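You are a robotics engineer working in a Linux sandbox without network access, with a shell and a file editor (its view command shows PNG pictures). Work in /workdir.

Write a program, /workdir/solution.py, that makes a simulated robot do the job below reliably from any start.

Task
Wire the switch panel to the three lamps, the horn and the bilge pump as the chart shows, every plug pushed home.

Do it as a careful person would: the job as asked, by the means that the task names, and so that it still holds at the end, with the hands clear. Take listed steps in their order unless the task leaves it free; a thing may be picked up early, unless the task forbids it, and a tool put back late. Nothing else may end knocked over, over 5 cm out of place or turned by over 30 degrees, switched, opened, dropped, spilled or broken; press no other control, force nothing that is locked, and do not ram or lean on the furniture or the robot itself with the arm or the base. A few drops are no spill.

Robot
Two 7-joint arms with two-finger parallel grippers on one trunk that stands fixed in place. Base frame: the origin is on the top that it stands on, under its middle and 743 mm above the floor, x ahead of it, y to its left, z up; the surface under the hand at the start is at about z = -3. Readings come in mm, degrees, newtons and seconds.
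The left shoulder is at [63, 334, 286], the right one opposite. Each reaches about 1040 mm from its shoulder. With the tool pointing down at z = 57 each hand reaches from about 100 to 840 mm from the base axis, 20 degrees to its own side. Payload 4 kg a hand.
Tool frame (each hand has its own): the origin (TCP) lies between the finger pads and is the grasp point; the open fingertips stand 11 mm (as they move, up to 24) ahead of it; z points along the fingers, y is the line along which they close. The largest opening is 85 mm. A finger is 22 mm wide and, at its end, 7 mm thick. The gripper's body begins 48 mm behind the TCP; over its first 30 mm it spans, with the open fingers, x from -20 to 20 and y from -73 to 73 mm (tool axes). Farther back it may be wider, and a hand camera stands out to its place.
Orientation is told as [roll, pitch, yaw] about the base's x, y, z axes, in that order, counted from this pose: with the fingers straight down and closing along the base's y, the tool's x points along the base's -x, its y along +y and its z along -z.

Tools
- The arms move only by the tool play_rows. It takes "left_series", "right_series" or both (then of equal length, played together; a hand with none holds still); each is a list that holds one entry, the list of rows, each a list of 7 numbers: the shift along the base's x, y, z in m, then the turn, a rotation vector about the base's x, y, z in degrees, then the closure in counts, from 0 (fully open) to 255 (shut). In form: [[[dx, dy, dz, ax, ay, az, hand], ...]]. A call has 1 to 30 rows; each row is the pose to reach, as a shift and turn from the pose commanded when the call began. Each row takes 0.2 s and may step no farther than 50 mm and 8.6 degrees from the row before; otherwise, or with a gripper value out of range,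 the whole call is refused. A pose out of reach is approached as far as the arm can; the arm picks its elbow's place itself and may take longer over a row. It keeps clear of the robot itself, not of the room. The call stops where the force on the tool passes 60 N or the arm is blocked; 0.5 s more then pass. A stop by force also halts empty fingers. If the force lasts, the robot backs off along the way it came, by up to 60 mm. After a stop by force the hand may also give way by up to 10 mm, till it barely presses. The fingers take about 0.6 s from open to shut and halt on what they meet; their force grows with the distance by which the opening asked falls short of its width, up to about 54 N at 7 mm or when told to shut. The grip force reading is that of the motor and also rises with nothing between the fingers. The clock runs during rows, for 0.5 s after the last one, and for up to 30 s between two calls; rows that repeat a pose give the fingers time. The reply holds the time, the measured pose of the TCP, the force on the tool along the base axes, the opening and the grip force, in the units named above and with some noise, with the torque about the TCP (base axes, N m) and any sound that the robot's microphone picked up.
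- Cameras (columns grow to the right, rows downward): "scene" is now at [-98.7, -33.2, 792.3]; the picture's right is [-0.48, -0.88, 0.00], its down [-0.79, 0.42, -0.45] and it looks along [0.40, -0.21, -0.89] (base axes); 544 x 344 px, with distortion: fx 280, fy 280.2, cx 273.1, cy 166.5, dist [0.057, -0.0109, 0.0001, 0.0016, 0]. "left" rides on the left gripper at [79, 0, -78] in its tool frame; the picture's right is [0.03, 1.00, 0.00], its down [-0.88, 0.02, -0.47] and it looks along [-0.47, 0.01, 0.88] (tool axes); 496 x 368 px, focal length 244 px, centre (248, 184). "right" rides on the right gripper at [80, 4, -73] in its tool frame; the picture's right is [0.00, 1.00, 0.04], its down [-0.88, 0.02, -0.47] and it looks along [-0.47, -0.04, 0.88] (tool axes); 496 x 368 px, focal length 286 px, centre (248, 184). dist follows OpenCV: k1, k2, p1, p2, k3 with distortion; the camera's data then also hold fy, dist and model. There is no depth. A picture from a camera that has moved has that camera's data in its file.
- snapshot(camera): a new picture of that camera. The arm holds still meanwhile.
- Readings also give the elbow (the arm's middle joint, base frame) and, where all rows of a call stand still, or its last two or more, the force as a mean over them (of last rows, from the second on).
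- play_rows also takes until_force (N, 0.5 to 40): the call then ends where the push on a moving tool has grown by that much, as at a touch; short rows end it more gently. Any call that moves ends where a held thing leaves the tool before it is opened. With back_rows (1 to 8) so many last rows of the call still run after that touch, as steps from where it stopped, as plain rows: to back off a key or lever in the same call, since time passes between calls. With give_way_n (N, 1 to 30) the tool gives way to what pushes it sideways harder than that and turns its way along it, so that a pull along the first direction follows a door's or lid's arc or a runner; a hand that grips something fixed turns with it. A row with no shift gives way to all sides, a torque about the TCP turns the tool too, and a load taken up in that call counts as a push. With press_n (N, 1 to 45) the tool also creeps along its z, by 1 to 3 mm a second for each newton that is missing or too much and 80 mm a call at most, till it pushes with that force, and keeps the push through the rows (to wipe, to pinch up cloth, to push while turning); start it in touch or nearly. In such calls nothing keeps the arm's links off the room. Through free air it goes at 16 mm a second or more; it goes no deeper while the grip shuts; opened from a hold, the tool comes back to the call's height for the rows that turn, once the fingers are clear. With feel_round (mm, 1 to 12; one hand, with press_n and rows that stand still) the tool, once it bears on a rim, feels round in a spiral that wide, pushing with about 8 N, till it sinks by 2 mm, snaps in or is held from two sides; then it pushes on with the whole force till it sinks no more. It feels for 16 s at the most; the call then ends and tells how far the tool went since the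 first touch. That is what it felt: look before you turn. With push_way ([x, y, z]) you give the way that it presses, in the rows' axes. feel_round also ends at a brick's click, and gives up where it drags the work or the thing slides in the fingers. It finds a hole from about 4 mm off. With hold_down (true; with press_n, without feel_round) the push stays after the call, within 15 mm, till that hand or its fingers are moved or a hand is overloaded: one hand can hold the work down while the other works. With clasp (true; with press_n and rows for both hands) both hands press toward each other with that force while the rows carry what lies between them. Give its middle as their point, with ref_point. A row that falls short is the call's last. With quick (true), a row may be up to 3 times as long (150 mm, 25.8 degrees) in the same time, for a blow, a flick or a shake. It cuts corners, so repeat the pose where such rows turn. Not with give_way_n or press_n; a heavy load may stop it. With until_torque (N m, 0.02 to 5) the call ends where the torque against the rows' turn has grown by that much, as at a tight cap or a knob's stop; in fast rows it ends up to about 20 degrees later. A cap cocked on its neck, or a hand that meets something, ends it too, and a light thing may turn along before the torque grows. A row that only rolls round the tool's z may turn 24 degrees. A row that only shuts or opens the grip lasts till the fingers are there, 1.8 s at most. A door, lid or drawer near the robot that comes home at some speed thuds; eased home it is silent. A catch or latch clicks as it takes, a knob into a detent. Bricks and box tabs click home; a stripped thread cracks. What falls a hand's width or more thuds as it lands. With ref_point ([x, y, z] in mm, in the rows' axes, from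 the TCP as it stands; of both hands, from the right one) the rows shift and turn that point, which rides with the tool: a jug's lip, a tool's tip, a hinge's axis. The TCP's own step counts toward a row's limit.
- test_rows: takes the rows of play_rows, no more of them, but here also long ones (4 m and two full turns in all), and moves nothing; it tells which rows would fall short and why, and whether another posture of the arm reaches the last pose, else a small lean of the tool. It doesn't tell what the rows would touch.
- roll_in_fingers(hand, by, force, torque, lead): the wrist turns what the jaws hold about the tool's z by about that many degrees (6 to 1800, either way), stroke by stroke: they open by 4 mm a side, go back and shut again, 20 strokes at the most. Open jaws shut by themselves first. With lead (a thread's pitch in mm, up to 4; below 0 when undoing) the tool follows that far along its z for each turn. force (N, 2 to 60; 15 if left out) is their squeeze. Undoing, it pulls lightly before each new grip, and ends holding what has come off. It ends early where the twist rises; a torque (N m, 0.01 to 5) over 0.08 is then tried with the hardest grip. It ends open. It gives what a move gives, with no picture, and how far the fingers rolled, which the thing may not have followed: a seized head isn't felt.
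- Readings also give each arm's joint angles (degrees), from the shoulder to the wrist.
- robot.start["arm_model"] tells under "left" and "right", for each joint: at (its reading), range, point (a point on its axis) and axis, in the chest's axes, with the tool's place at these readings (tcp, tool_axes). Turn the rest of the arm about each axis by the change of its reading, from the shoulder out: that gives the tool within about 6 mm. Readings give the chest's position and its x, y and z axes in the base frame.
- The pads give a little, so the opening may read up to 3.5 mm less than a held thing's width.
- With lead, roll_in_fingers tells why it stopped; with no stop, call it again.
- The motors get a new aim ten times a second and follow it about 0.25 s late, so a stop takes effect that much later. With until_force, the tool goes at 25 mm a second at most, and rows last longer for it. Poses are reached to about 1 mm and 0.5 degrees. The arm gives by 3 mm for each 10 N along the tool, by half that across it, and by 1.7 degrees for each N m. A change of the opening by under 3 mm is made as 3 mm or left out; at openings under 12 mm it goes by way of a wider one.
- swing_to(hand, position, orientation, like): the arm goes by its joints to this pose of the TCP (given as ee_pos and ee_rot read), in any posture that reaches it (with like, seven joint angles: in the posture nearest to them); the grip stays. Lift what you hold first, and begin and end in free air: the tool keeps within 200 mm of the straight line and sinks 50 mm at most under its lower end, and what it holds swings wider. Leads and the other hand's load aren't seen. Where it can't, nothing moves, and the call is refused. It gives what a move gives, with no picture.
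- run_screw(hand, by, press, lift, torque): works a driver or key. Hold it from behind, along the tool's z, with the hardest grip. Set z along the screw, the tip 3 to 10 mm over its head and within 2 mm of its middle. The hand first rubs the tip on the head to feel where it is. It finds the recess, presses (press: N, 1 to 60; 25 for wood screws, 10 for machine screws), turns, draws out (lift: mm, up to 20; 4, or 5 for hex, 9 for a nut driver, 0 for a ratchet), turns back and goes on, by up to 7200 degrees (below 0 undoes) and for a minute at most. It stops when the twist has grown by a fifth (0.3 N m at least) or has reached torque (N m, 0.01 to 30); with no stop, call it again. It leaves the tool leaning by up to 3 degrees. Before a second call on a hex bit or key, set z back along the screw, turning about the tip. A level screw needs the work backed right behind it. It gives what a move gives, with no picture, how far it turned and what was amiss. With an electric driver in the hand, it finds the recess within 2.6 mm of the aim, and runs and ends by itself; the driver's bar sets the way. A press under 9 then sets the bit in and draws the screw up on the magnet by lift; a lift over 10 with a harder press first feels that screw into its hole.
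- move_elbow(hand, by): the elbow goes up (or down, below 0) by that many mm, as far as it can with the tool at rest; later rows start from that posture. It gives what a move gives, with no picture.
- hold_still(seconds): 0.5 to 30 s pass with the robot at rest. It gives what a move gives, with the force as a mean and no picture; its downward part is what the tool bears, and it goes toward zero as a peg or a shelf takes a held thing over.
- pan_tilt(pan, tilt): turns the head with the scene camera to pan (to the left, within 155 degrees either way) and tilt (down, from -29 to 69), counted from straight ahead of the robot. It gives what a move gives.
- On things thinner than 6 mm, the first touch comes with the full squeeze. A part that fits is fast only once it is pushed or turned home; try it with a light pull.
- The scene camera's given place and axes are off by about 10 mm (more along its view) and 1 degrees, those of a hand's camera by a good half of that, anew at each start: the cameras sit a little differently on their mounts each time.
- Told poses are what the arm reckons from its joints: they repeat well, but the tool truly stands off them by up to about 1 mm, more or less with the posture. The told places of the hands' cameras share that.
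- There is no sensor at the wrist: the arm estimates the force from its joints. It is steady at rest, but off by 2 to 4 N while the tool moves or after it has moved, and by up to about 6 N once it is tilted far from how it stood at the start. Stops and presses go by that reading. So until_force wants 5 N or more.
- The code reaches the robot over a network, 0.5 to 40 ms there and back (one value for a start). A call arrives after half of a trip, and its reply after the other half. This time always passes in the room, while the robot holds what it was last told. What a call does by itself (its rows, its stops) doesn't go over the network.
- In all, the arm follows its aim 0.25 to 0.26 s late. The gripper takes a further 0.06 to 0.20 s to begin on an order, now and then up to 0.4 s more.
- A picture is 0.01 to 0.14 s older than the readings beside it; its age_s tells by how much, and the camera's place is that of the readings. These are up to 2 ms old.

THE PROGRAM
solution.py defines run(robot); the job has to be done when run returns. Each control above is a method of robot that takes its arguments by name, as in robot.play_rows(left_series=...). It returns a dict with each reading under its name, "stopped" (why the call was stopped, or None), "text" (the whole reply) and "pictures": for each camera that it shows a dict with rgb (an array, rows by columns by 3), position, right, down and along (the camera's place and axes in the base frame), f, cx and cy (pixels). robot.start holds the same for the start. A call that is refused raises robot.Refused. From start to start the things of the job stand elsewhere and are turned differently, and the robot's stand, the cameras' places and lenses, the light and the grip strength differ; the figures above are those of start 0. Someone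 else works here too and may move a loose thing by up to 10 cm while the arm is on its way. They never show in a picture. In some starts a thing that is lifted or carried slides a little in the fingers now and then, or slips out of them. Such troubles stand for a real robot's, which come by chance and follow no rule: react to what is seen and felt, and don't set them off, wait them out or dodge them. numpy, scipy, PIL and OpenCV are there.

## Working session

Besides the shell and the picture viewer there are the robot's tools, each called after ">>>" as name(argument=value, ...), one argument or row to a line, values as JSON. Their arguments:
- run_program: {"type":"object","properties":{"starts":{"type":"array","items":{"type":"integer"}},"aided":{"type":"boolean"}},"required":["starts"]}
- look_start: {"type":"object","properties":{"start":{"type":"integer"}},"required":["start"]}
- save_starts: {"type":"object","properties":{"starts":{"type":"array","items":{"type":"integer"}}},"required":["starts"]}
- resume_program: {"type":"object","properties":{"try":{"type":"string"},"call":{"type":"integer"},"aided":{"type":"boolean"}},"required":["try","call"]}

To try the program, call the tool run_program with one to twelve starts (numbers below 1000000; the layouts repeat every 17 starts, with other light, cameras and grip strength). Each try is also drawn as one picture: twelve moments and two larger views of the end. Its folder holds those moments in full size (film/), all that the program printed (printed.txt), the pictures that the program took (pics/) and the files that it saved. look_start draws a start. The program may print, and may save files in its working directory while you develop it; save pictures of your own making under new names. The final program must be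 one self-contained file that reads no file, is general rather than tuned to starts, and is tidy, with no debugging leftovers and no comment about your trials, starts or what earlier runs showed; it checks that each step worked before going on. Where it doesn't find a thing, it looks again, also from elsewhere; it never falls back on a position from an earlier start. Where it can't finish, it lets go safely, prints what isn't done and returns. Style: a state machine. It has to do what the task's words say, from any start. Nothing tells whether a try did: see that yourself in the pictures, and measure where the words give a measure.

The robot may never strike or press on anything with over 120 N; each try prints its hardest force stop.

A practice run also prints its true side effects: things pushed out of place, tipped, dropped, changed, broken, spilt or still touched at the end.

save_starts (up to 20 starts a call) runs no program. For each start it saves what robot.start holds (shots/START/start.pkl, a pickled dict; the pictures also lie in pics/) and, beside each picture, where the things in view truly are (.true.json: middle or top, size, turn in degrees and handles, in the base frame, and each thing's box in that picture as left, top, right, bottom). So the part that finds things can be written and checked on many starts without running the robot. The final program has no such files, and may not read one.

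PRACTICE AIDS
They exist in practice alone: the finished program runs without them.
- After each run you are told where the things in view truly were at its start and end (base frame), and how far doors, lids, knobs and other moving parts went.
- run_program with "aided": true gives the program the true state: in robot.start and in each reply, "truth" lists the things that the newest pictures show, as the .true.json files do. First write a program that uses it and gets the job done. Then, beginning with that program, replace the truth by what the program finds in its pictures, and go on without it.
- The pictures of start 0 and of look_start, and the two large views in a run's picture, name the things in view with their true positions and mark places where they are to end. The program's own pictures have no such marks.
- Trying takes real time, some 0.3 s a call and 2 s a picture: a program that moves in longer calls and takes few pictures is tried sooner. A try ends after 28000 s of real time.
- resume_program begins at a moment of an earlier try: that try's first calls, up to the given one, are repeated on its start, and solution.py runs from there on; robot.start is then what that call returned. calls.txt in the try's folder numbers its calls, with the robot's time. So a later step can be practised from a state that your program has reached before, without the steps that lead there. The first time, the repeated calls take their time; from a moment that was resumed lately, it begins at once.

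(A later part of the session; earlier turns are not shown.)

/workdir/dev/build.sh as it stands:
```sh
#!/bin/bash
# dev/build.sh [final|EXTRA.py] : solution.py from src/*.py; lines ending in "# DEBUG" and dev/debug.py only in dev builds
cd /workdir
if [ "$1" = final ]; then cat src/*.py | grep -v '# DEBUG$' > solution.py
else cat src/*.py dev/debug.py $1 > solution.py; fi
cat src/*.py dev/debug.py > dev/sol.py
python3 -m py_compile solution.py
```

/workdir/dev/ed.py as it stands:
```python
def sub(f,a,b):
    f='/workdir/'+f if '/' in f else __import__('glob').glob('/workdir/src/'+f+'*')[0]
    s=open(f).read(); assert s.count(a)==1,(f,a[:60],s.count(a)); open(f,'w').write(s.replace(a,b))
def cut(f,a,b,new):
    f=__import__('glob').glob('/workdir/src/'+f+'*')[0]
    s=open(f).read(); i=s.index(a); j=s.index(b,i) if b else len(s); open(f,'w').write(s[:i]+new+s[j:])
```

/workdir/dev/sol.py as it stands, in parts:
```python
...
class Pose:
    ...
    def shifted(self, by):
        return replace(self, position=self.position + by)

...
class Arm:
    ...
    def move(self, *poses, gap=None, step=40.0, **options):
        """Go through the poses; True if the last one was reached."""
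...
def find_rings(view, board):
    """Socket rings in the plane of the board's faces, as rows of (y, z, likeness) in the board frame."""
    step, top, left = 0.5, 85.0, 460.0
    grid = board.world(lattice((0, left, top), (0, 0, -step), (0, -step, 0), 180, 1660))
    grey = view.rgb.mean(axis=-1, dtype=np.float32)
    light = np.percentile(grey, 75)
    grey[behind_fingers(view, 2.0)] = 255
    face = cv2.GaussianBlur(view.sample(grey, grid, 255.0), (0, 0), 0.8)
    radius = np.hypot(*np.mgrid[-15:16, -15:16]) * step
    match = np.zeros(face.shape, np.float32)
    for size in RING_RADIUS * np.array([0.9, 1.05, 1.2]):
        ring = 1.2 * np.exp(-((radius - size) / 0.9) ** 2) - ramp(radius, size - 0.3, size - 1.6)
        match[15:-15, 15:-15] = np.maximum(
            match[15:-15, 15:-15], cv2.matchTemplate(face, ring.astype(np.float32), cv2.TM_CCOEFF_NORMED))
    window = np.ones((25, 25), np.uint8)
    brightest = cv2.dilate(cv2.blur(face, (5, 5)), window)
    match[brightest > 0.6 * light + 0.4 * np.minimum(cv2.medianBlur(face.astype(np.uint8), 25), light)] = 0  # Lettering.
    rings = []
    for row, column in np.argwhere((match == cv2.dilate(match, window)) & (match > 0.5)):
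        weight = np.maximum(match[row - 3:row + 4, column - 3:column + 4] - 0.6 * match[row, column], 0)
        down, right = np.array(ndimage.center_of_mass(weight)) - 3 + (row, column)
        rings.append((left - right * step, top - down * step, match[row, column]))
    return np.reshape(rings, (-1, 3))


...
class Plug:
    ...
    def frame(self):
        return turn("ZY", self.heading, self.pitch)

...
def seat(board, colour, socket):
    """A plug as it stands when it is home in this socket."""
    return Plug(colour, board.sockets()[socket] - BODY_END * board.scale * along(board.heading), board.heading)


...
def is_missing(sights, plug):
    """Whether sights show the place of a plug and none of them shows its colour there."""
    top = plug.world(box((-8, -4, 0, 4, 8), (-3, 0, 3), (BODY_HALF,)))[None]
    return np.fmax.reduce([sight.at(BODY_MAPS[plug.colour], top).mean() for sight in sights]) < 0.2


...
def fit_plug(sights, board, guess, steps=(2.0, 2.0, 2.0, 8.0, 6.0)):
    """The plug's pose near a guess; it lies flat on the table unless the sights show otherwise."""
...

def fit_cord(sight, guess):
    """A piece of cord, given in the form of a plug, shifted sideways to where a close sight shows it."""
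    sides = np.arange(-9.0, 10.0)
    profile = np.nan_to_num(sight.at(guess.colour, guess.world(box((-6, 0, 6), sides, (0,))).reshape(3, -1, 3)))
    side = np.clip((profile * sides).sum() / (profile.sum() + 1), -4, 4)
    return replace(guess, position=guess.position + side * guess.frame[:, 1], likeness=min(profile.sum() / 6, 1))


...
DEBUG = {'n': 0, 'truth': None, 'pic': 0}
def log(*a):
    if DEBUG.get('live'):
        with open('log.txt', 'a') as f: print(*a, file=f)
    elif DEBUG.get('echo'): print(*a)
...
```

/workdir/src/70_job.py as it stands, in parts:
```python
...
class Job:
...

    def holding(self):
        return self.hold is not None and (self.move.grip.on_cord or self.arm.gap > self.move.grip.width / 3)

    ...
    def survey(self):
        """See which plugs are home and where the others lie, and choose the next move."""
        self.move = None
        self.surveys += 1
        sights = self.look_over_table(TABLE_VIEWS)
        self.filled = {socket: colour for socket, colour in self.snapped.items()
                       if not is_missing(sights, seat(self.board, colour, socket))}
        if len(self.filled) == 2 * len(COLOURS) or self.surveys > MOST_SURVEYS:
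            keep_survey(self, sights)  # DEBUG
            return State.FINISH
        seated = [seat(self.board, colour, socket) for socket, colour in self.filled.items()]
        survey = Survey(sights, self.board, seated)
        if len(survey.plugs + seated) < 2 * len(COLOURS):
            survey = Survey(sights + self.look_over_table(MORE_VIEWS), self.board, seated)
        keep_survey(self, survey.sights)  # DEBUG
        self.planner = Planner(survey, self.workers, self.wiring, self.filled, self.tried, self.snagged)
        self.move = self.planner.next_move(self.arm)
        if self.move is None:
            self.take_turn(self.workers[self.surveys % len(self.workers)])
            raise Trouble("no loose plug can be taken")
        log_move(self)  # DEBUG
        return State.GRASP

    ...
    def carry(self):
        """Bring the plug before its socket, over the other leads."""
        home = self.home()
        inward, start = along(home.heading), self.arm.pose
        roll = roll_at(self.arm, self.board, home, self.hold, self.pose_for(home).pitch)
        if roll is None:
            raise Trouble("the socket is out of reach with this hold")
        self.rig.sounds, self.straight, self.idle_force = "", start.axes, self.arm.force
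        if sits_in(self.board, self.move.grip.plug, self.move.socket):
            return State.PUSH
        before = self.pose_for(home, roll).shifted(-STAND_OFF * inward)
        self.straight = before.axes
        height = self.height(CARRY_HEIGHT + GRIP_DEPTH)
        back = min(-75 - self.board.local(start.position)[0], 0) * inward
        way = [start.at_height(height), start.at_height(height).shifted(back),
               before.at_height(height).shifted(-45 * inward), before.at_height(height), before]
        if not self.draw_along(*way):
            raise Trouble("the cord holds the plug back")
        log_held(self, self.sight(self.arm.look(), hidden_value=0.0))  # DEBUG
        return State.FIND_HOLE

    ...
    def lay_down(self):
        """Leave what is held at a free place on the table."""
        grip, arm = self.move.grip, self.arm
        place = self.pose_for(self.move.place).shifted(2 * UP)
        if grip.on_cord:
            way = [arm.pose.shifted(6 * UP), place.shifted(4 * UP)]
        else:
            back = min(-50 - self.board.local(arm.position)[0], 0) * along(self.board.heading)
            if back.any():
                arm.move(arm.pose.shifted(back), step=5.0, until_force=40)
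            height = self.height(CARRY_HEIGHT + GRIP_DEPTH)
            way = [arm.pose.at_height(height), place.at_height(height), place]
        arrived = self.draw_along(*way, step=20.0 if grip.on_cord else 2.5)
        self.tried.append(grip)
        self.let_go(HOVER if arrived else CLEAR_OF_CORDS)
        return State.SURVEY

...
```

```bash
cd /workdir && cat src/60*; cat dev/debug.py
```

```text
# ---------------------------------------------------------------------------- planning

CORD_LENGTH, CORD_WIDTH = 330.0, 2 * CORD_RADIUS + 2
GRIP_DEPTH, HOVER = 18.5, 58.0
SETTLING = (-1.0, 0.0, 0.7)  # How a plug shifts as the pads close on it, in tool axes.
LOOP_MARGIN = 30.0  # A plug this far from a wired lead's loop lies free.
# Places of the fingers along a plug: those that leave its front free to go home, and those that only move it.
FIRM_OFFSETS, LOOSE_OFFSETS = (-4.0, 0.0, -8.0, -12.0), (-4.0, 2.0, 8.0, 14.0, -10.0, -15.0, -19.0)
LEANS = sorted(itertools.product(range(-32, 33, 4), (0, -5, 5, -10, 10, -20, 20, -30, 30)),
               key=lambda lean: np.hypot(1.5 * lean[0], lean[1]))


@dataclass
class Grip:
    """A way to take a plug, or a piece of cord given in the form of a plug."""
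    arm: Arm
    plug: Plug
    pose: Pose
    gap: float
    cost: float
    width: float

    @property
    def on_cord(self):
        return self.width == CORD_WIDTH

    @property
    def hold(self):
        return (self.plug.position - self.pose.position) @ self.pose.axes * (1, 0, 1)


@dataclass
class Move:
    """What to do next: a grip, and the socket to take the plug to or else the place to leave it at."""
    cost: float
    grip: Grip
    socket: int = None
    place: Plug = None


def distance_to(points, places):
    """How far each place is from the nearest of the points, as seen from above."""
    return cKDTree(points[:, :2]).query(places[..., :2])[0]


def gripper_points(pose, gap):
    """Points along the edges of the gripper's solids."""
    solids = np.array(gripper_solids(pose.position, pose.axes, gap))
    shares = np.linspace(0, 1, 8)[:, None, None, None]
    return np.vstack([solids[0], (solids[1:, :4] * shares + solids[1:, 4:] * (1 - shares)).reshape(-1, 3)])


def meets_board(board, pose, gap, filled=()):
    """Whether the gripper would touch the board or the plugs in the `filled` sockets."""
    x, y, z = board.local(gripper_points(pose, gap)).T
    steps = ((PLANK[0][0] - 1.5, PLANK[2][1] + 2), (-1.5, BLOCK_TOP * board.scale + 3), (36, 122))
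    beside = (y > PLANK[1][0]) & (y < PLANK[1][1])
    at_plug = (np.abs(y[:, None] - board.socket_ys()[list(filled)]) < 14).any(axis=1)
    return any((beside & (x > front) & (z < top)).any() for front, top in steps) or (
        at_plug & (x > -42) & (z < SOCKET_HEIGHT + 12)).any()


def carrying(plug, hold, roll, pitch):
    """The tool's pose that puts a held plug here; `hold` is the plug's middle in the tool frame."""
    return Pose(plug.position - tool_axes(plug.heading, roll, pitch) @ hold, plug.heading, roll, pitch)


def roll_at(arm, board, plug, hold, pitch):
    """The least roll with which the arm brings a held plug to this place, or None."""
    for roll in sorted(range(-48, 49, 3), key=abs):
        pose = carrying(plug, hold, roll, pitch)
        if all(arm.reaches(pose.shifted(by * along(plug.heading))) for by in (6, -22)):
            return None if meets_board(board, pose, 26.0) else roll
    return None


class Planner:
    """Chooses the next move from a survey, avoiding grips like those that were `tried` before or got `snagged`."""

    def __init__(self, survey, arms, wiring, filled, tried, snagged):
        self.survey, self.board, self.arms = survey, survey.board, arms
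        self.wiring, self.filled, self.tried, self.snagged = wiring, filled, tried, snagged
        self.hanging = {colour: self.cord_points(colour, (3, 11, 19, 27, 35)) for colour in set(filled.values())}
        self.ends = survey.plugs + [end for colour in COLOURS for end in self.hidden_end(colour)]

    def count(self, colour):
        """How many of a lead's plugs are home."""
        return list(self.filled.values()).count(colour)

    def outside_loop(self, colour, points):
        """How far points lie outside the patch of table that a lead hangs over once it is wired."""
        ends = self.board.socket_ys()[list(self.wiring[colour])]
        sag = 0.4 * np.sqrt(max(CORD_LENGTH ** 2 - np.ptp(ends) ** 2, 0))
        x, y, _ = np.moveaxis(self.board.local(points), -1, 0)
        return np.maximum(BOOT_END - BODY_END - sag - x, np.abs(y - ends.mean()) - np.ptp(ends) / 2)

    def seated(self, colour):
        return [seat(self.board, colour, socket) for socket in self.wiring[colour] if socket in self.filled]

    def cord_points(self, colour, heights):
        points = np.vstack([grid[self.survey.agreed(colour, grid) > 0.6] for grid in map(self.survey.layer, heights)])
        return points[self.board.local(points)[:, 0] < PLANK[0][0] - 8]

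    def known(self, colour):
        return [plug for plug in self.survey.plugs if plug.colour == colour] + self.seated(colour)

    def along_cord(self, plug):
        """Points of a plug's cord, and how far along the cord each lies from the plug."""
        points = self.cord_points(plug.colour, (CORD_RADIUS, 8, 14, 20, 27, 35))
        for known in self.known(plug.colour):
            points = points[np.linalg.norm((points - known.position)[:, :2], axis=1) > -BOOT_END]
        points = np.vstack([plug.boot, points[::1 + len(points) // 1500]])
        hops = distance_matrix(points[:, :2], points[:, :2]) + 0.01
        ways = csgraph.dijkstra(hops * (1 + 2 * ramp(hops, 8, 30)), indices=0)
        return points[1:], ways[1:]

    def hidden_end(self, colour):
        """The likeliest place of a plug that is not seen, if any: where its colour lies thick at the cord's far end."""
        known = self.known(colour)
        if len(known) == 2:
            return []
        if known:
            points, ways = self.along_cord(known[0])
        else:
            points = self.cord_points(colour, (CORD_RADIUS, 8, 14))
            ways = CORD_LENGTH + self.board.local(points)[:, 0]
        thickness = (distance_matrix(points, points) < 10).sum(axis=1)
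        order = np.argsort((np.minimum(ways, CORD_LENGTH) + 3 * thickness) * (ways < 1.6 * CORD_LENGTH))
        return [Plug(colour, point, self.board.heading) for point in points[order[-1:]]]

    def obstacles(self, plug, width):
        """Points about a plug or a piece of cord: those the fingers must miss, and cords that they may press on."""
        local = np.moveaxis(np.mgrid[3:49:5, -36:34:1.5, -33:34:1.5], 0, -1)[..., (1, 2, 0)]
        points = np.append(plug.position[:2], self.board.origin[2]) + local @ turn("z", plug.heading).T
        others = [other for other in self.survey.plugs if other is not plug]
        known = plug.solids(width / 2 + 3) + [other.solids(BODY_HALF + 1)[0] for other in others]
        low, high = points[:3], points[3:]
        cords = [low[self.survey.agreed("taken", low, without=known) > 0.6]]
        cords += [high[self.survey.agreed(colour, high) > 0.5] for colour in set(self.filled.values()) - {plug.colour}]
        hard = [np.zeros((0, 3))] + [other.surface() for other in others]
        return np.vstack(hard + cords if width == CORD_WIDTH else hard), np.vstack(cords)

    def covered(self, plug):
        """Whether a plug is hidden or another lead's cord runs over it."""
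        if not plug.likeness:
            return True
        top = plug.world(box(np.arange(-12, 13, 1.5), np.arange(-4.5, 5, 1.5), (BODY_HALF,)))
        over = top + np.arange(2, 30, 4)[:, None, None] * UP
        return any((self.survey.agreed(colour, over) > 0.7).sum() > 5
                   and any((sight.at(colour, top[None]) > 0.8).sum() > 5 for sight in self.survey.sights)
                   for colour in COLOURS if colour != plug.colour)

    def placement(self, arm, plug, width, offsets, lean, obstacles):
        """The best grip with the tool at this lean, or None where the fingers find no room."""
        roll, pitch = lean[0], lean[1] + plug.pitch
        axes, grips = tool_axes(plug.heading, roll, pitch), []
        floors, overreach = ((0.8,), -0.5) if width == CORD_WIDTH else ((1.8, 2 * CORD_RADIUS + 0.6), 2.0)

        def clearance(points, tcp, gap):
            x, y, z = ((points - tcp) @ axes).T
            above = finger_reach(gap) - z
            return np.maximum(np.abs(x) - 11, np.abs(y) - gap / 2 - 7 - 0.12 * above)[above > -3].min(initial=8.0)

        for offset, left, right in itertools.product(offsets, (7.0, 4.5, 2.5), (7.0, 4.5, 2.5)):
            gap = width + left + right
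            middle = plug.position + offset * plug.frame[:, 0] + (left - right) / 2 * axes[:, 1]
            room = middle[2] - self.board.origin[2] - np.abs(axes[2, :2]) @ (11, gap / 2 + 7)
            depths = [max(GRIP_DEPTH, finger_reach(width) + (room - floor) / axes[2, 2]) for floor in floors]
            hard, soft = (clearance(points, middle - depths[0] * axes[:, 2], gap) for points in obstacles)
            depth = depths[-1 if soft < 1 else 0]
            tcp = middle - depth * axes[:, 2]
            if hard > 0 and depth < finger_reach(width) + overreach:
                cost = (1.2 / (hard + 1) + 0.7 * ramp(soft, 4, -8) + 0.8 / left + 0.8 / right
                        + abs(offset - offsets[0]) / 15 + np.hypot(1.5 * lean[0], lean[1]) / 25
                        + self.bad_record(arm, tcp, plug.colour, width) + wrist_distance(arm.hand, tcp, axes) / 2000)
                grips.append(Grip(arm, plug, Pose(tcp, plug.heading, roll, pitch), gap, cost, width))
        return next((grip for grip in sorted(grips, key=lambda grip: grip.cost)
                     if not meets_board(self.board, grip.pose, grip.gap, self.filled) and arm.reaches(grip.pose)), None)

    def bad_record(self, arm, position, colour, width):
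        """The cost of repeating a grip that has not helped."""
        distances = [(np.linalg.norm(position - grip.pose.position), grip.arm) for grip in self.tried]
        return (sum((1.5 * (distance < 5) + (distance < 30)) * (1 if by is arm else 0.6) for distance, by in distances)
                + 3 * sum(grip.plug.colour == colour and grip.width == width for grip in self.snagged))

    def best_grip(self, arm, plug, width, offsets, obstacles, suits=lambda pitch: True):
        """The grip with the least lean that the arm reaches and whose pitch suits what is to follow."""
        def free(lean):
            poses = [carrying(plug, (offset, 0, GRIP_DEPTH + 2), *lean) for offset in (min(offsets), max(offsets))]
            return any(arm.reaches(pose) and not meets_board(self.board, pose, width + 5) for pose in poses)

        leans = (lean for lean in LEANS if suits(lean[1]) and free(lean))
        grips = (self.placement(arm, plug, width, offsets, lean, obstacles) for lean in itertools.islice(leans, 3))
        return min(filter(None, grips), key=lambda grip: grip.cost, default=None)

    def blockers(self, socket, plug):
        """The other loose plugs that lie under a socket's plug."""
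        place = (-25, self.board.socket_ys()[socket])
        return [other for other in self.survey.plugs
                if other is not plug and (np.abs(self.board.local(other.position)[:2] - place) < (40, 34)).all()]

    def in_the_way(self, colour):
        """The loose plugs that a lead would bury if it were wired now."""
        return [end for end in self.ends
                if end.colour != colour and self.outside_loop(colour, end.position) < LOOP_MARGIN]

    def loops_round(self, plug):
        """The wired leads whose loops enclose a plug or piece of cord, but for those that its lead was laid over."""
        order = list(self.filled.values())
        later = order[order.index(plug.colour):] if plug.colour in order else order
        cords = {colour: self.board.local(self.hanging[colour]) - self.board.local(plug.position) for colour in later
                 if self.count(colour) == 2 and self.outside_loop(colour, plug.position) < LOOP_MARGIN}
        return {colour for colour, cord in cords.items() if ((cord[:, 0] < 0) & (np.abs(cord[:, 1]) < 6)).sum() > 3}

    def spans(self, colour, socket):
        """Whether a socket lies between the two sockets of a lead."""
        ys = self.board.socket_ys()
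        return np.prod(ys[list(self.wiring[colour])] - ys[socket]) < 0

    def fenced_in(self, plug):
        """Whether a plug lies under a wired lead's loop which it or its twin has yet to leave."""
        sockets = set(self.wiring[plug.colour]) - set(self.filled)
        return not all(self.spans(colour, socket) for colour in self.loops_round(plug) for socket in sockets)

    def buried(self, plug):
        return self.covered(plug) or self.fenced_in(plug)

    def order_cost(self, plug, socket):
        """How much it hinders the rest of the job to take this plug to this socket now."""
        ys = self.board.socket_ys()
        other_socket = sum(self.wiring[plug.colour]) - socket
        for place, cost in ((socket, -12.0), (other_socket, np.inf)):
            if sits_in(self.board, plug, place):
                return cost
        cost = 8.0 * len(self.blockers(socket, plug)) + 6.0 * self.fenced_in(plug) + 20.0 * self.covered(plug)
        if other_socket in self.filled:
            return cost - 6
        twin = next((end for end in self.ends if end.colour == plug.colour and end is not plug), None)
        if twin is None or self.buried(twin) or self.fenced_in(plug):
            cost += 12.0
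        if twin:
            # The cord must not cross itself, and the twin must not end up under this plug.
            side = np.sign(ys[socket] - ys[other_socket])
            ahead = plug.frame[:, 0] + twin.frame[:, 0] + 0.5 * along(self.board.heading)
            cost += 5.0 * ramp(np.cross(ahead, plug.position - twin.position)[2] * side, 20, -20)
            cost += 5.0 * ramp((ys[socket] - self.board.local(twin.position)[1]) * side, 130, 20)
        return cost + 9.0 * len(self.in_the_way(plug.colour))

    def wiring_moves(self, plug, obstacles):
        width, hold = 2 * BODY_HALF * self.board.scale, (FIRM_OFFSETS[0], 0, GRIP_DEPTH)
        for socket, arm in itertools.product(set(self.wiring[plug.colour]) - set(self.filled), self.arms):
            target = seat(self.board, plug.colour, socket)
            rolls = functools.cache(functools.partial(roll_at, arm, self.board, target, hold))
            grip = self.best_grip(arm, plug, width, FIRM_OFFSETS, obstacles, lambda pitch: rolls(pitch) is not None)
            if grip and abs(grip.pose.roll) <= 16:
                roll = roll_at(arm, self.board, target, grip.hold + SETTLING, grip.pose.pitch - plug.pitch)
                if roll is not None:
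                    yield Move(grip.cost + abs(roll) / 25 + self.order_cost(plug, socket), grip, socket)

    def taken(self):
        """The points of the table that are under a lead or out of sight."""
        grid = self.survey.layer(5.0)
        return grid[np.max([self.survey.agreed("taken", grid + z * UP, 1.0) for z in (-2, 5, 15, 25)], axis=0) > 0.6]

    def place_costs(self, plug, places):
        """How badly each place suits for leaving a plug: it should be near, free and clear of the others' loops."""
        cord, ways = self.along_cord(plug)
        half = np.vstack([cord[ways < CORD_LENGTH / 2], plug.surface()])
        twins = [twin for twin in self.known(plug.colour) if np.linalg.norm(twin.position - plug.position) > 10]
        own = np.vstack([half, cord] + [twin.surface() for twin in twins])
        others, staying = (self.taken[distance_to(points, self.taken) > 9] for points in (own, half))
        shifts, depth = places - plug.position, -self.board.local(places)[:, 0]
        way = np.linalg.norm(shifts @ turn("z", self.board.heading) * (1, 1.6, 0), axis=1)
        crossings = (distance_to(others, half[::1 + len(half) // 40, None] + shifts) < 9).mean(axis=0)
        costs = (way / 120 + 4 * (way < 35) + 8 * ramp(depth, 130, 55) + 2 * ramp(depth, 220, 320)
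                 + 5 * ramp(distance_to(staying, places), 32, 12) + 1.5 * ramp(crossings, 0, 0.1))
        for colour in set(COLOURS) - {plug.colour}:
            costs += (5 + self.count(colour)) * ramp(self.outside_loop(colour, places), 2 * LOOP_MARGIN, LOOP_MARGIN)
        for twin in twins:
            away = plug.frame[:, 1] * np.sign((plug.position - twin.position) @ plug.frame[:, 1])
            costs += 2 * ramp((places - twin.position) @ away, 60, 0) * (self.count(plug.colour) == 0)
            costs += 8 * ramp(np.linalg.norm(places - twin.boot, axis=1), CORD_LENGTH - 90, CORD_LENGTH - 40)
        return costs

    def setting_aside(self, grip):
        """The move that leaves a gripped plug where it can be taken again with ease, or None."""
        places = self.survey.layer(BODY_HALF * self.board.scale, 8.0).reshape(-1, 3)
        costs = self.place_costs(grip.plug, places)
        headings = self.board.heading + np.arange(-45.0, 46.0, 15.0)
        costs = costs[:, None] + np.abs(wrap(headings - grip.plug.heading)) / 90
        for best, turned in zip(*np.unravel_index(np.argsort(costs, axis=None)[:4000], costs.shape)):
            place = Plug(grip.plug.colour, places[best], headings[turned])
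            pose = carrying(place, grip.hold, 0, grip.pose.pitch - grip.plug.pitch)
            if all(map(grip.arm.reaches, [pose] + [Pose(pose.position, pose.heading + by) for by in (-12, 12)])):
                return Move(costs[best, turned], grip, place=place)
        return None

    def shifting_moves(self, plug, obstacles, cost):
        for arm in self.arms:
            grip = self.best_grip(arm, plug, 2 * BODY_HALF * self.board.scale, LOOSE_OFFSETS, obstacles)
            move = grip and self.setting_aside(grip)
            if move:
                yield replace(move, cost=cost + 0.7 * grip.cost + 0.5 * (move.cost - 1.5))

    def cord_pieces(self, end):
        """Straight pieces of the cord of a lead's end, each with its distance along the cord from that end."""
        points, ways = self.along_cord(end)
        usable = np.linalg.norm((points - end.position)[:, :2], axis=1) > 28
        for twin in self.seated(end.colour):
            usable &= np.linalg.norm(points - twin.position, axis=1) > 70 + 3 * self.board.local(points)[:, 2]
        points, ways = points[usable], ways[usable]
        tried = []
        for index in np.argsort(ways):
            point = points[index]
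            if len(tried) == 24:
                break
            if any(np.linalg.norm((point - place)[:2]) < 14 for place in tried):
                continue
            tried.append(point)
            near = points[np.linalg.norm((points - point)[:, :2], axis=1) < 14]
            middle = near.mean(axis=0)
            if len(near) >= 8 and np.linalg.norm((middle - point)[:2]) < 4:
                line = np.linalg.svd((near - middle)[:, :2])[2][0]
                heading = self.board.heading + float(wrap(2 * (heading_of(line) - self.board.heading))) / 2
                middle[2] = max(middle[2] - 8, self.board.origin[2] + CORD_RADIUS)
                yield Plug(end.colour, middle, heading), ways[index]

    def tugging_moves(self, end, cost):
        """Moves that draw a lead's end away from where it is hemmed in or hidden, by a free piece of its cord."""
        others = [points for colour, points in self.hanging.items() if colour != end.colour]
        others = np.vstack(others + [self.board.origin])
        lengths = np.arange(10.0, 151.0, 5.0)
        wanted = np.clip(self.board.local(end.position)[0] + 200, 50, lengths[-1])
        for piece, way in self.cord_pieces(end):
            paths = piece.position + turn("z", np.arange(0, 360, 20))[:, None, :, 0] * lengths[:, None]
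            depth = -self.board.local(paths)[..., 0]
            free = (distance_to(others, paths) > 19) & (depth > 55) & (depth < 320)
            for twin in self.seated(end.colour):
                slack = max(0.8 * (CORD_LENGTH - way), np.linalg.norm(piece.position - twin.boot))
                free &= np.linalg.norm(paths - twin.boot, axis=-1) < slack
            drawn = np.linalg.norm(paths - end.boot, axis=-1) - np.linalg.norm(piece.position - end.boot)
            gains = np.cumprod(free, axis=1) * (drawn + depth - depth[:, 0].mean()) / 2
            gains = (np.minimum(gains, wanted) - 0.05 * lengths).ravel()
            if gains.max() < 20:
                continue
            places = paths.reshape(-1, 3)
            obstacles = self.obstacles(piece, CORD_WIDTH)
            effort = cost + way / 100 + 8 * bool(self.loops_round(piece))
            for arm in self.arms:
                grip = self.best_grip(arm, piece, CORD_WIDTH, (0.0,), obstacles)
                for index in np.argsort(-gains)[:(gains >= 20).sum()] if grip else ():
                    if arm.reaches(grip.pose.shifted(places[index] - piece.position)):
                        yield Move(effort + grip.cost + 2 * (1 - gains[index] / wanted), grip,
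                                   place=replace(piece, position=places[index]))
                        break

    def unplugging_moves(self, colour, cost):
        """Moves that take a half-wired lead off the board again, so that it can be freed."""
        width, hold = 2 * BODY_HALF * self.board.scale, np.array([FIRM_OFFSETS[0], 0, GRIP_DEPTH])
        for plug, arm in itertools.product(self.seated(colour), self.arms):
            roll = roll_at(arm, self.board, plug, hold, 0)
            if roll is not None:
                grip = Grip(arm, plug, carrying(plug, hold, roll, 0), width + 12, 0.0, width)
                move = self.setting_aside(grip)
                if move:
                    record = self.bad_record(arm, grip.pose.position, colour, width)
                    yield replace(move, cost=cost + abs(roll) / 25 + record / 2)

    def next_move(self, active):
        """The cheapest move; changing from the `active` arm costs a little."""
        moves, to_clear = [], []
        obstacles = {id(plug): self.obstacles(plug, 2 * BODY_HALF * self.board.scale) for plug in self.survey.plugs}
        for plug in self.ends:
            begun = self.count(plug.colour) > 0
            direct = list(self.wiring_moves(plug, obstacles[id(plug)])) if plug.likeness else []
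            moves += direct
            if self.buried(plug) or min((move.grip.cost for move in direct), default=np.inf) > 3:
                to_clear.append((-2.5 if begun else 3.5, plug))
            elif begun:
                to_clear += [(-2.5, other) for other in self.blockers(direct[0].socket, plug)]
            else:
                others = self.in_the_way(plug.colour)
                to_clear += [(2.0 + len(others), other) for other in others]
        cleared = set()
        for cost, plug in sorted(to_clear, key=lambda entry: entry[0]):
            cost += 0.5 * max(sum(grip.plug.colour == plug.colour for grip in self.tried) - 2, 0)
            if id(plug) not in cleared and all(cost < move.cost for move in moves):
                cleared.add(id(plug))
                if not self.buried(plug):
                    moves += self.shifting_moves(plug, obstacles[id(plug)], cost)
                if all(cost + 1.5 < move.cost for move in moves):
                    moves += self.tugging_moves(plug, cost + 0.5)
                    moves += self.unplugging_moves(plug.colour, cost + 8.0)
        log_moves(self, moves)  # DEBUG
        return min(moves, key=lambda move: move.cost + 0.15 * (move.grip.arm is not active), default=None)

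import pickle as _pickle, time as _time, os as _os, dataclasses as _dc
np.set_printoptions(precision=1, suppress=True, linewidth=200)
DEBUG = {'n': 0, 'truth': None, 'pic': 0}
def log(*a):
    if DEBUG.get('live'):
        with open('log.txt', 'a') as f: print(*a, file=f)
    elif DEBUG.get('echo'): print(*a)
def plain(o):
    if _dc.is_dataclass(o): return {'__cls': type(o).__name__, **{k: plain(v) for k, v in vars(o).items()}}
    if isinstance(o, dict): return {k: plain(v) for k, v in o.items()}
    if isinstance(o, (list, tuple)): return type(o)(plain(v) for v in o)
    return o
def unplain(o):
    if isinstance(o, dict):
        d = {k: unplain(v) for k, v in o.items() if k != '__cls'}
        if '__cls' in o:
            c = globals()[o['__cls']]; x = c.__new__(c); x.__dict__.update(d); return x
        return d
    if isinstance(o, (list, tuple)): return type(o)(unplain(v) for v in o)
    return o
def keep(tag, **k):
    if DEBUG.get('live'):
        with open('kept.pkl', 'ab') as f: _pickle.dump(plain(dict(tag=tag, n=DEBUG['n'], truth=DEBUG['truth'], **k)), f)
def kept(run):
    out = []
    with open(f'{run}/kept.pkl', 'rb') as f:
        while True:
            try: out.append(unplain(_pickle.load(f)))
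            except (EOFError, _pickle.UnpicklingError): return out
def trace_call(control, a, r):
    DEBUG['n'] += 1
    if r.get('truth'): DEBUG['truth'] = r['truth']
    if 'clock' not in r: return
    h = a.get('hand') or ('left' if 'left_series' in a else 'right')
    extra = {k: v for k, v in r.items() if 'heard' in k or 'went' in k or 'reach' in k}
    log(f"   #{DEBUG['n']} t{r['clock']} {control[:5]} {h[0]}", r[h+'_ee_pos'], r[h+'_ee_rot'], 'F', r[h+'_contact_force'], 'g', r[h+'_finger_gap'],
        'q', ','.join(str(int(x)) for x in r[h+'_joint angles']), 'sw', int(swivel_of(h, r)),
        [k for k in a if 'series' not in k and control == 'play_rows'] or '', (r['stopped'] or '')[:110], extra or '')
def _P(b, p): return f"{p.colour[0]}({','.join(str(int(round(x))) for x in b.local(p.position))} h{wrap(p.heading-b.heading):.0f} p{p.pitch:.0f} L{p.likeness:.2f})"
def _true(p):
    T = [t for t in DEBUG['truth'] or [] if t['name'] == p.colour + ' plug']
    if not T: return ''
    t = min(T, key=lambda t: np.linalg.norm(t['centre'] - p.position))
    return f"true-est {(t['centre'] - p.position) @ turn('z', p.heading)} yaw {wrap(t['yaw'] + 90 - p.heading):.0f} tilt {t.get('tilt')}"
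def _M(b, m):
    g = m.grip
    return (f"{m.cost:.1f} {g.arm.hand[0]} {_P(b, g.plug)} w{g.width:.0f} a{(g.pose.position + 20 * g.pose.axes[:, 2] - g.plug.position) @ g.plug.frame[:, 0]:.0f} g{g.gap:.0f} r{g.pose.roll:.0f} p{g.pose.pitch:.0f} c{g.cost:.1f} -> "
            + (str(m.socket) if m.place is None else _P(b, m.place)))
def log_moves(pl, moves):
    log(' plugs', *[_P(pl.board, p) for p in pl.survey.plugs]); DEBUG['moves'] = moves
def log_move(job): log(' MOVE', _M(job.board, job.move))
def log_fit(job, p): log(' fit', _P(job.board, p), _true(p))
def log_held(job, sight):
    a = job.arm; p = Plug(job.move.grip.plug.colour, a.position + a.axes @ job.hold, job.board.heading)
    f = fit_plug([sight], job.board, p, (2.0, 0, 0, 0, 0))
    log(' held', job.hold, 'seen dx %.1f L%.2f' % ((f.position - p.position) @ p.frame[:, 0], f.likeness), _true(p))
    keep('held', view=sight.view, plug=p, board=job.board)
def _G(g): return replace(g, arm=g.arm.hand)
def keep_survey(job, sights):
    keep('survey', views=[s.view for s in sights], board=job.board, filled=job.filled, wiring=job.wiring, tried=[_G(g) for g in job.tried], snagged=[_G(g) for g in job.snagged],
         workers=[a.hand for a in job.workers], mounts=job.mounts, hand=job.arm.hand)
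```

```bash
cd /workdir && cat > /tmp/e1.py <<'EOF'
import sys; sys.path.insert(0,'dev')
from ed import *
sub('50', '''def fit_cord(sight, guess):''', '''def stand_out(sights, board, plug):
    """How far the sights show a plug behind its seat."""
    return (plug.position - fit_plug(sights, board, plug, (4.0, 0, 0, 0, 0)).position) @ plug.frame[:, 0]


def fit_cord(sight, guess):''')
sub('70', '''        self.filled = {socket: colour for socket, colour in self.snapped.items()
                       if not is_missing(sights, seat(self.board, colour, socket))}
''', '''        self.check_seats(sights)
''')
sub('70', '''    def holding(self):''', '''    def check_seats(self, sights):
        """A socket is filled if its plug snapped home, is still seen there and was not heard to pop out."""
        seats = {socket: seat(self.board, colour, socket) for socket, colour in self.snapped.items()}
        missing = {socket for socket, plug in seats.items() if is_missing(sights, plug)}
        if "pop" in self.rig.sounds and self.filled and not missing & set(self.filled):
            log(' stand out', {s: round(stand_out(sights, self.board, seats[s]), 1) for s in self.filled})  # DEBUG
            self.snapped.pop(max(self.filled, key=lambda socket: stand_out(sights, self.board, seats[socket])))
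        self.rig.sounds = ""
        self.filled = {socket: colour for socket, colour in self.snapped.items() if socket not in missing}

    def holding(self):''')
sub('70', '''                arm.move(arm.pose.shifted(back), step=5.0, until_force=40)
''', '''                arm.move(arm.pose.shifted(back), step=5.0, until_force=40)
                self.rig.sounds = ""
''')
EOF
python3 /tmp/e1.py; grep -n "snapped\|\.filled" src/70_job.py
```

```text
42:        self.chart_readings, self.snapped, self.filled = [], {}, {}
65:        unwired = [colour for colour in COLOURS if list(self.filled.values()).count(colour) < 2]
111:        """A socket is filled if its plug snapped home, is still seen there and was not heard to pop out."""
112:        seats = {socket: seat(self.board, colour, socket) for socket, colour in self.snapped.items()}
114:        if "pop" in self.rig.sounds and self.filled and not missing & set(self.filled):
115:            log(' stand out', {s: round(stand_out(sights, self.board, seats[s]), 1) for s in self.filled})  # DEBUG
116:            self.snapped.pop(max(self.filled, key=lambda socket: stand_out(sights, self.board, seats[socket])))
118:        self.filled = {socket: colour for socket, colour in self.snapped.items() if socket not in missing}
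229:        if len(self.filled) == 2 * len(COLOURS) or self.surveys > MOST_SURVEYS:
232:        seated = [seat(self.board, colour, socket) for socket, colour in self.filled.items()]
237:        self.planner = Planner(survey, self.workers, self.wiring, self.filled, self.tried, self.snagged)
270:        self.snapped = {socket: colour for socket, colour in self.snapped.items()
335:        self.snapped[self.move.socket] = self.filled[self.move.socket] = self.move.grip.plug.colour
```

```bash
cd /workdir && cat > /tmp/e2.py <<'EOF'
import sys; sys.path.insert(0,'dev')
from ed import *
cut('70', '''        missing = {socket for socket''', '''    def holding(self):''', '''        seen = {socket for socket, plug in seats.items() if not is_missing(sights, plug)}
        newly_gone = (set(seats) - seen) & set(self.filled)
        if "pop" in self.rig.sounds and seen and not newly_gone:
            log(' stand out', {s: round(stand_out(sights, self.board, seats[s]), 1) for s in seen})  # DEBUG
            del self.snapped[max(seen, key=lambda socket: stand_out(sights, self.board, seats[socket]))]
        self.rig.sounds = ""
        self.filled = {socket: colour for socket, colour in self.snapped.items() if socket in seen}

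''')
sub('70', '''        self.rig.sounds, self.straight, self.idle_force = "", start.axes, self.arm.force
''', '''        self.straight, self.idle_force = start.axes, self.arm.force
''')
sub('35', '''    match[brightest > 0.6 * light + 0.4 * np.minimum(cv2.medianBlur(face.astype(np.uint8), 25), light)] = 0  # Lettering.
''', '''    lettering = brightest > 0.6 * light + 0.4 * np.minimum(cv2.medianBlur(face.astype(np.uint8), 25), light)
    match[lettering] = 0
''')
EOF
python3 /tmp/e2.py; sed -n 106,126p src/70_job.py; cat dev/ed.py; dev/build.sh && echo built
```

```text
        aside = 25 * (self.surveys % 3 - 1)
        places = places[::-1] if self.board.local(self.arm.position)[1] > 45 else places
        return [self.sight(self.view_of((x, y + aside, 0), 350, 0, 0, pitch, 17)) for x, y, pitch in places]

    def check_seats(self, sights):
        """A socket is filled if its plug snapped home, is still seen there and was not heard to pop out."""
        seats = {socket: seat(self.board, colour, socket) for socket, colour in self.snapped.items()}
        seen = {socket for socket, plug in seats.items() if not is_missing(sights, plug)}
        newly_gone = (set(seats) - seen) & set(self.filled)
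        if "pop" in self.rig.sounds and seen and not newly_gone:
            log(' stand out', {s: round(stand_out(sights, self.board, seats[s]), 1) for s in seen})  # DEBUG
            del self.snapped[max(seen, key=lambda socket: stand_out(sights, self.board, seats[socket]))]
        self.rig.sounds = ""
        self.filled = {socket: colour for socket, colour in self.snapped.items() if socket in seen}

    def holding(self):
        return self.hold is not None and (self.move.grip.on_cord or self.arm.gap > self.move.grip.width / 3)

    def pose_for(self, plug, roll=0.0):
        grip = self.move.grip
        return carrying(plug, self.hold, roll, grip.pose.pitch - grip.plug.pitch)
def sub(f,a,b):
    f='/workdir/'+f if '/' in f else __import__('glob').glob('/workdir/src/'+f+'*')[0]
    s=open(f).read(); assert s.count(a)==1,(f,a[:60],s.count(a)); open(f,'w').write(s.replace(a,b))
def cut(f,a,b,new):
    f=__import__('glob').glob('/workdir/src/'+f+'*')[0]
    s=open(f).read(); i=s.index(a); j=s.index(b,i) if b else len(s); open(f,'w').write(s[:i]+new+s[j:])
built
```

>>> run_program(
  starts=[5102,5131,5140,5159,5172,5196],
)

```text
start 5102: the program ran to its end; ended at 702 s after 435 calls; force stops 0; side effects: none; picture: runs/024_start5102/film.png
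truly, at the start (base frame, mm): red lead middle [727.0, 117.0, -6.0]; red plug middle [719.0, 10.0, -2.0], turned 148.0 degrees; red plug middle [680.0, 39.0, -2.0], turned 139.0 degrees; yellow lead middle [825.0, 286.0, -6.0]; yellow plug middle [825.0, 171.0, -2.0], turned 167.0 degrees; yellow plug middle [739.0, 218.0, -2.0], turned 144.0 degrees; white lead middle [294.0, 75.0, -6.0]; white plug middle [396.0, 68.0, -2.0], turned -109.0 degrees; white plug middle [360.0, -28.0, -2.0], turned -127.0 degrees; brown lead middle [179.0, 121.0, -6.0]; brown plug middle [228.0, 22.0, -2.0], turned -165.0 degrees; brown plug middle [142.0, 17.0, -2.0], turned 177.0 degrees; green lead middle [517.0, 134.0, -6.0]; green plug middle [626.0, 71.0, -2.0], turned -134.0 degrees; green plug middle [491.0, 16.0, -2.0], turned -177.0 degrees; wiring chart middle [577.0, -254.0, 132.0], turned -170.0 degrees
truly, at the end (base frame, mm): red lead middle [716.0, 69.0, 14.0]; red plug middle [863.0, 16.0, 28.0], turned -172.0 degrees; red plug middle [587.0, -16.0, 27.0], turned -175.0 degrees; yellow lead middle [646.0, 75.0, 14.0]; yellow plug middle [774.0, 5.0, 28.0], turned -173.0 degrees; yellow plug middle [539.0, -22.0, 27.0], turned -174.0 degrees; white lead middle [581.0, 75.0, 9.0]; white plug middle [684.0, -5.0, 27.0], turned -173.0 degrees; white plug middle [491.0, -27.0, 27.0], turned -174.0 degrees; brown lead middle [360.0, 56.0, 9.0]; brown plug middle [443.0, -33.0, 27.0], turned -173.0 degrees; brown plug middle [297.0, -49.0, 27.0], turned -174.0 degrees; green lead middle [289.0, 43.0, 11.0]; green plug middle [395.0, -38.0, 28.0], turned -173.0 degrees; green plug middle [203.0, -59.0, 27.0], turned -175.0 degrees; wiring chart middle [577.0, -254.0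, 132.0], turned -170.0 degrees
All five leads are wired.

start 5131: the program ran to its end; ended at 736 s after 484 calls; force stops 0; side effects: none; picture: runs/024_start5131/film.png
truly, at the start (base frame, mm): red lead middle [513.0, 114.0, -1.0]; red plug middle [591.0, 59.0, 1.0], turned -143.0 degrees; red plug middle [565.0, 26.0, 3.0], turned -160.0 degrees; yellow lead middle [785.0, 232.0, -3.0]; yellow plug middle [745.0, 153.0, 1.0], turned 126.0 degrees; yellow plug middle [682.0, 168.0, 1.0], turned 131.0 degrees; white lead middle [297.0, 83.0, -2.0]; white plug middle [396.0, 34.0, 1.0], turned -130.0 degrees; white plug middle [347.0, -11.0, 1.0], turned -129.0 degrees; brown lead middle [210.0, 86.0, -3.0]; brown plug middle [259.0, -8.0, 1.0], turned -167.0 degrees; brown plug middle [189.0, -23.0, 1.0], turned 178.0 degrees; green lead middle [457.0, 85.0, -2.0]; green plug middle [504.0, -9.0, 1.0], turned -152.0 degrees; green plug middle [433.0, -21.0, 1.0], turned 178.0 degrees; wiring chart middle [551.0, -272.0, 155.0], turned -174.0 degrees
truly, at the end (base frame, mm): red lead middle [667.0, 56.0, 18.0]; red plug middle [815.0, 1.0, 31.0], turned -172.0 degrees; red plug middle [542.0, -26.0, 31.0], turned -176.0 degrees; yellow lead middle [600.0, 66.0, 18.0]; yellow plug middle [725.0, -7.0, 31.0], turned -173.0 degrees; yellow plug middle [493.0, -31.0, 31.0], turned -176.0 degrees; white lead middle [531.0, 66.0, 13.0]; white plug middle [636.0, -17.0, 31.0], turned -173.0 degrees; white plug middle [443.0, -36.0, 31.0], turned -175.0 degrees; brown lead middle [308.0, 49.0, 11.0]; brown plug middle [392.0, -41.0, 31.0], turned -172.0 degrees; brown plug middle [249.0, -55.0, 31.0], turned -176.0 degrees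; green lead middle [258.0, 33.0, 13.0]; green plug middle [343.0, -46.0, 32.0], turned -174.0 degrees; green plug middle [154.0, -65.0, 31.0], turned -175.0 degrees; wiring chart middle [551.0, -272.0, 155.0], turned -174.0 degrees
All five leads are wired.

start 5140: the program ran to its end; ended at 1000 s after 612 calls; force stops 0; side effects: none; picture: runs/024_start5140/film.png
truly, at the start (base frame, mm): red lead middle [201.0, -15.0, -2.0]; red plug middle [307.0, 15.0, 0.0], turned -96.0 degrees; red plug middle [289.0, -37.0, 0.0], turned -66.0 degrees; yellow lead middle [187.0, 167.0, -5.0]; yellow plug middle [292.0, 178.0, 0.0], turned -94.0 degrees; yellow plug middle [282.0, 114.0, 0.0], turned -103.0 degrees; white lead middle [210.0, -160.0, -5.0]; white plug middle [333.0, -171.0, 0.0], turned -105.0 degrees; white plug middle [257.0, -256.0, 0.0], turned -134.0 degrees; brown lead middle [167.0, -453.0, -5.0]; brown plug middle [193.0, -347.0, 0.0], turned -28.0 degrees; brown plug middle [235.0, -376.0, 0.0], turned -25.0 degrees; green lead middle [209.0, -47.0, -2.0]; green plug middle [298.0, -112.0, 0.0], turned -135.0 degrees; green plug middle [262.0, -118.0, 0.0], turned -157.0 degrees; wiring chart middle [639.0, -162.0, 153.0], turned -101.0 degrees
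truly, at the end (base frame, mm): red lead middle [334.0, 62.0, 12.0]; red plug middle [433.0, 182.0, 30.0], turned -98.0 degrees; red plug middle [379.0, -85.0, 29.0], turned -105.0 degrees; yellow lead middle [311.0, -4.0, 11.0]; yellow plug middle [416.0, 95.0, 30.0], turned -101.0 degrees; yellow plug middle [369.0, -135.0, 30.0], turned -102.0 degrees; white lead middle [289.0, -71.0, 10.0]; white plug middle [398.0, 7.0, 30.0], turned -101.0 degrees; white plug middle [360.0, -184.0, 30.0], turned -102.0 degrees; brown lead middle [273.0, -304.0, 31.0]; brown plug middle [349.0, -234.0, 30.0], turned -98.0 degrees; brown plug middle [321.0, -375.0, 29.0], turned -101.0 degrees; green lead middle [260.0, -368.0, 30.0]; green plug middle [339.0, -282.0, 30.0], turned -102.0 degrees; green plug middle [302.0, -469.0, 30.0], turned -101.0 degrees
All five leads are wired.

start 5159: the program ran to its end; ended at 937 s after 589 calls; force stops 0; side effects: none; picture: runs/024_start5159/film.png
truly, at the start (base frame, mm): red lead middle [238.0, 159.0, 2.0]; red plug middle [344.0, 177.0, 6.0], turned -95.0 degrees; red plug middle [332.0, 136.0, 6.0], turned -75.0 degrees; yellow lead middle [284.0, 330.0, 2.0]; yellow plug middle [378.0, 381.0, 6.0], turned -83.0 degrees; yellow plug middle [393.0, 283.0, 6.0], turned -101.0 degrees; white lead middle [134.0, -112.0, 2.0]; white plug middle [221.0, -54.0, 6.0], turned -79.0 degrees; white plug middle [246.0, -124.0, 6.0], turned -80.0 degrees; brown lead middle [234.0, -293.0, 2.0]; brown plug middle [278.0, -188.0, 6.0], turned -25.0 degrees; brown plug middle [341.0, -269.0, 6.0], turned -56.0 degrees; green lead middle [298.0, 27.0, 2.0]; green plug middle [372.0, -1.0, 6.0], turned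 -105.0 degrees; green plug middle [370.0, -67.0, 6.0], turned -100.0 degrees; wiring chart middle [651.0, 68.0, 144.0], turned -94.0 degrees
truly, at the end (base frame, mm): red lead middle [337.0, 253.0, 21.0]; red plug middle [419.0, 385.0, 35.0], turned -91.0 degrees; red plug middle [398.0, 109.0, 36.0], turned -97.0 degrees; yellow lead middle [321.0, 185.0, 19.0]; yellow plug middle [413.0, 296.0, 35.0], turned -94.0 degrees; yellow plug middle [394.0, 61.0, 36.0], turned -96.0 degrees; white lead middle [307.0, 119.0, 17.0]; white plug middle [406.0, 207.0, 36.0], turned -94.0 degrees; white plug middle [390.0, 13.0, 35.0], turned -97.0 degrees; brown lead middle [284.0, -98.0, 16.0]; brown plug middle [387.0, -36.0, 36.0], turned -94.0 degrees; brown plug middle [375.0, -182.0, 35.0], turned -95.0 degrees; green lead middle [291.0, -155.0, 20.0]; green plug middle [382.0, -84.0, 36.0], turned -93.0 degrees; green plug middle [367.0, -277.0, 35.0], turned -95.0 degrees
All five leads are wired.

start 5172: the program ran to its end; ended at 784 s after 485 calls; force stops 0; side effects: none; picture: runs/024_start5172/film.png
truly, at the start (base frame, mm): red lead middle [646.0, 227.0, -4.0]; red plug middle [720.0, 142.0, 0.0], turned -163.0 degrees; red plug middle [586.0, 113.0, 0.0], turned 165.0 degrees; yellow lead middle [753.0, 262.0, -4.0]; yellow plug middle [806.0, 189.0, 0.0], turned -160.0 degrees; yellow plug middle [759.0, 144.0, 0.0], turned -169.0 degrees; white lead middle [342.0, 106.0, -4.0]; white plug middle [404.0, 5.0, 0.0], turned -161.0 degrees; white plug middle [330.0, 11.0, 0.0], turned -162.0 degrees; brown lead middle [211.0, 114.0, -4.0]; brown plug middle [250.0, 9.0, 0.0], turned -173.0 degrees; brown plug middle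 [195.0, 17.0, 0.0], turned -169.0 degrees; green lead middle [414.0, 192.0, -4.0]; green plug middle [509.0, 125.0, 0.0], turned -138.0 degrees; green plug middle [455.0, 109.0, 0.0], turned -130.0 degrees; wiring chart middle [605.0, -220.0, 142.0], turned -167.0 degrees
truly, at the end (base frame, mm): red lead middle [695.0, 129.0, 16.0]; red plug middle [847.0, 96.0, 29.0], turned -165.0 degrees; red plug middle [576.0, 27.0, 29.0], turned -169.0 degrees; yellow lead middle [623.0, 124.0, 13.0]; yellow plug middle [759.0, 74.0, 29.0], turned -164.0 degrees; yellow plug middle [530.0, 14.0, 29.0], turned -166.0 degrees; white lead middle [556.0, 115.0, 12.0]; white plug middle [673.0, 51.0, 29.0], turned -165.0 degrees; white plug middle [484.0, 2.0, 29.0], turned -165.0 degrees; brown lead middle [343.0, 65.0, 11.0]; brown plug middle [438.0, -10.0, 29.0], turned -165.0 degrees; brown plug middle [295.0, -47.0, 29.0], turned -166.0 degrees; green lead middle [276.0, 44.0, 14.0]; green plug middle [393.0, -20.0, 29.0], turned -165.0 degrees; green plug middle [203.0, -69.0, 29.0], turned -167.0 degrees; wiring chart middle [605.0, -220.0, 142.0], turned -167.0 degrees
All five leads are wired.

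start 5196: the program ran to its end; ended at 865 s after 518 calls; force stops 0; side effects: none; picture: runs/024_start5196/film.png
truly, at the start (base frame, mm): red lead middle [204.0, 127.0, -4.0]; red plug middle [243.0, 216.0, 1.0], turned -43.0 degrees; red plug middle [282.0, 200.0, 1.0], turned -22.0 degrees; yellow lead middle [250.0, 368.0, -4.0]; yellow plug middle [345.0, 368.0, 1.0], turned -115.0 degrees; yellow plug middle [348.0, 312.0, 1.0], turned -103.0 degrees; white lead middle [196.0, -59.0, -2.0]; white plug middle [289.0, -14.0, 1.0], turned -91.0 degrees; white plug middle [307.0, -98.0, 1.0], turned -92.0 degrees; brown lead middle [124.0, -206.0, -4.0]; brown plug middle [212.0, -172.0, 1.0], turned -85.0 degrees; brown plug middle [233.0, -197.0, 1.0], turned -76.0 degrees; green lead middle [255.0, 19.0, -4.0]; green plug middle [377.0, -4.0, 1.0], turned -110.0 degrees; green plug middle [303.0, -69.0, 1.0], turned -124.0 degrees; wiring chart middle [647.0, 36.0, 143.0], turned -91.0 degrees
truly, at the end (base frame, mm): red lead middle [337.0, 274.0, 16.0]; red plug middle [415.0, 407.0, 30.0], turned -93.0 degrees; red plug middle [398.0, 129.0, 29.0], turned -96.0 degrees; yellow lead middle [319.0, 203.0, 17.0]; yellow plug middle [410.0, 317.0, 30.0], turned -93.0 degrees; yellow plug middle [396.0, 80.0, 30.0], turned -94.0 degrees; white lead middle [307.0, 136.0, 11.0]; white plug middle [404.0, 227.0, 29.0], turned -91.0 degrees; white plug middle [393.0, 34.0, 30.0], turned -95.0 degrees; brown lead middle [289.0, -82.0, 11.0]; brown plug middle [390.0, -14.0, 29.0], turned -93.0 degrees; brown plug middle [381.0, -162.0, 30.0], turned -94.0 degrees; green lead middle [289.0, -153.0, 14.0]; green plug middle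 [387.0, -62.0, 30.0], turned -93.0 degrees; green plug middle [376.0, -256.0, 30.0], turned -94.0 degrees
All five leads are wired.
```

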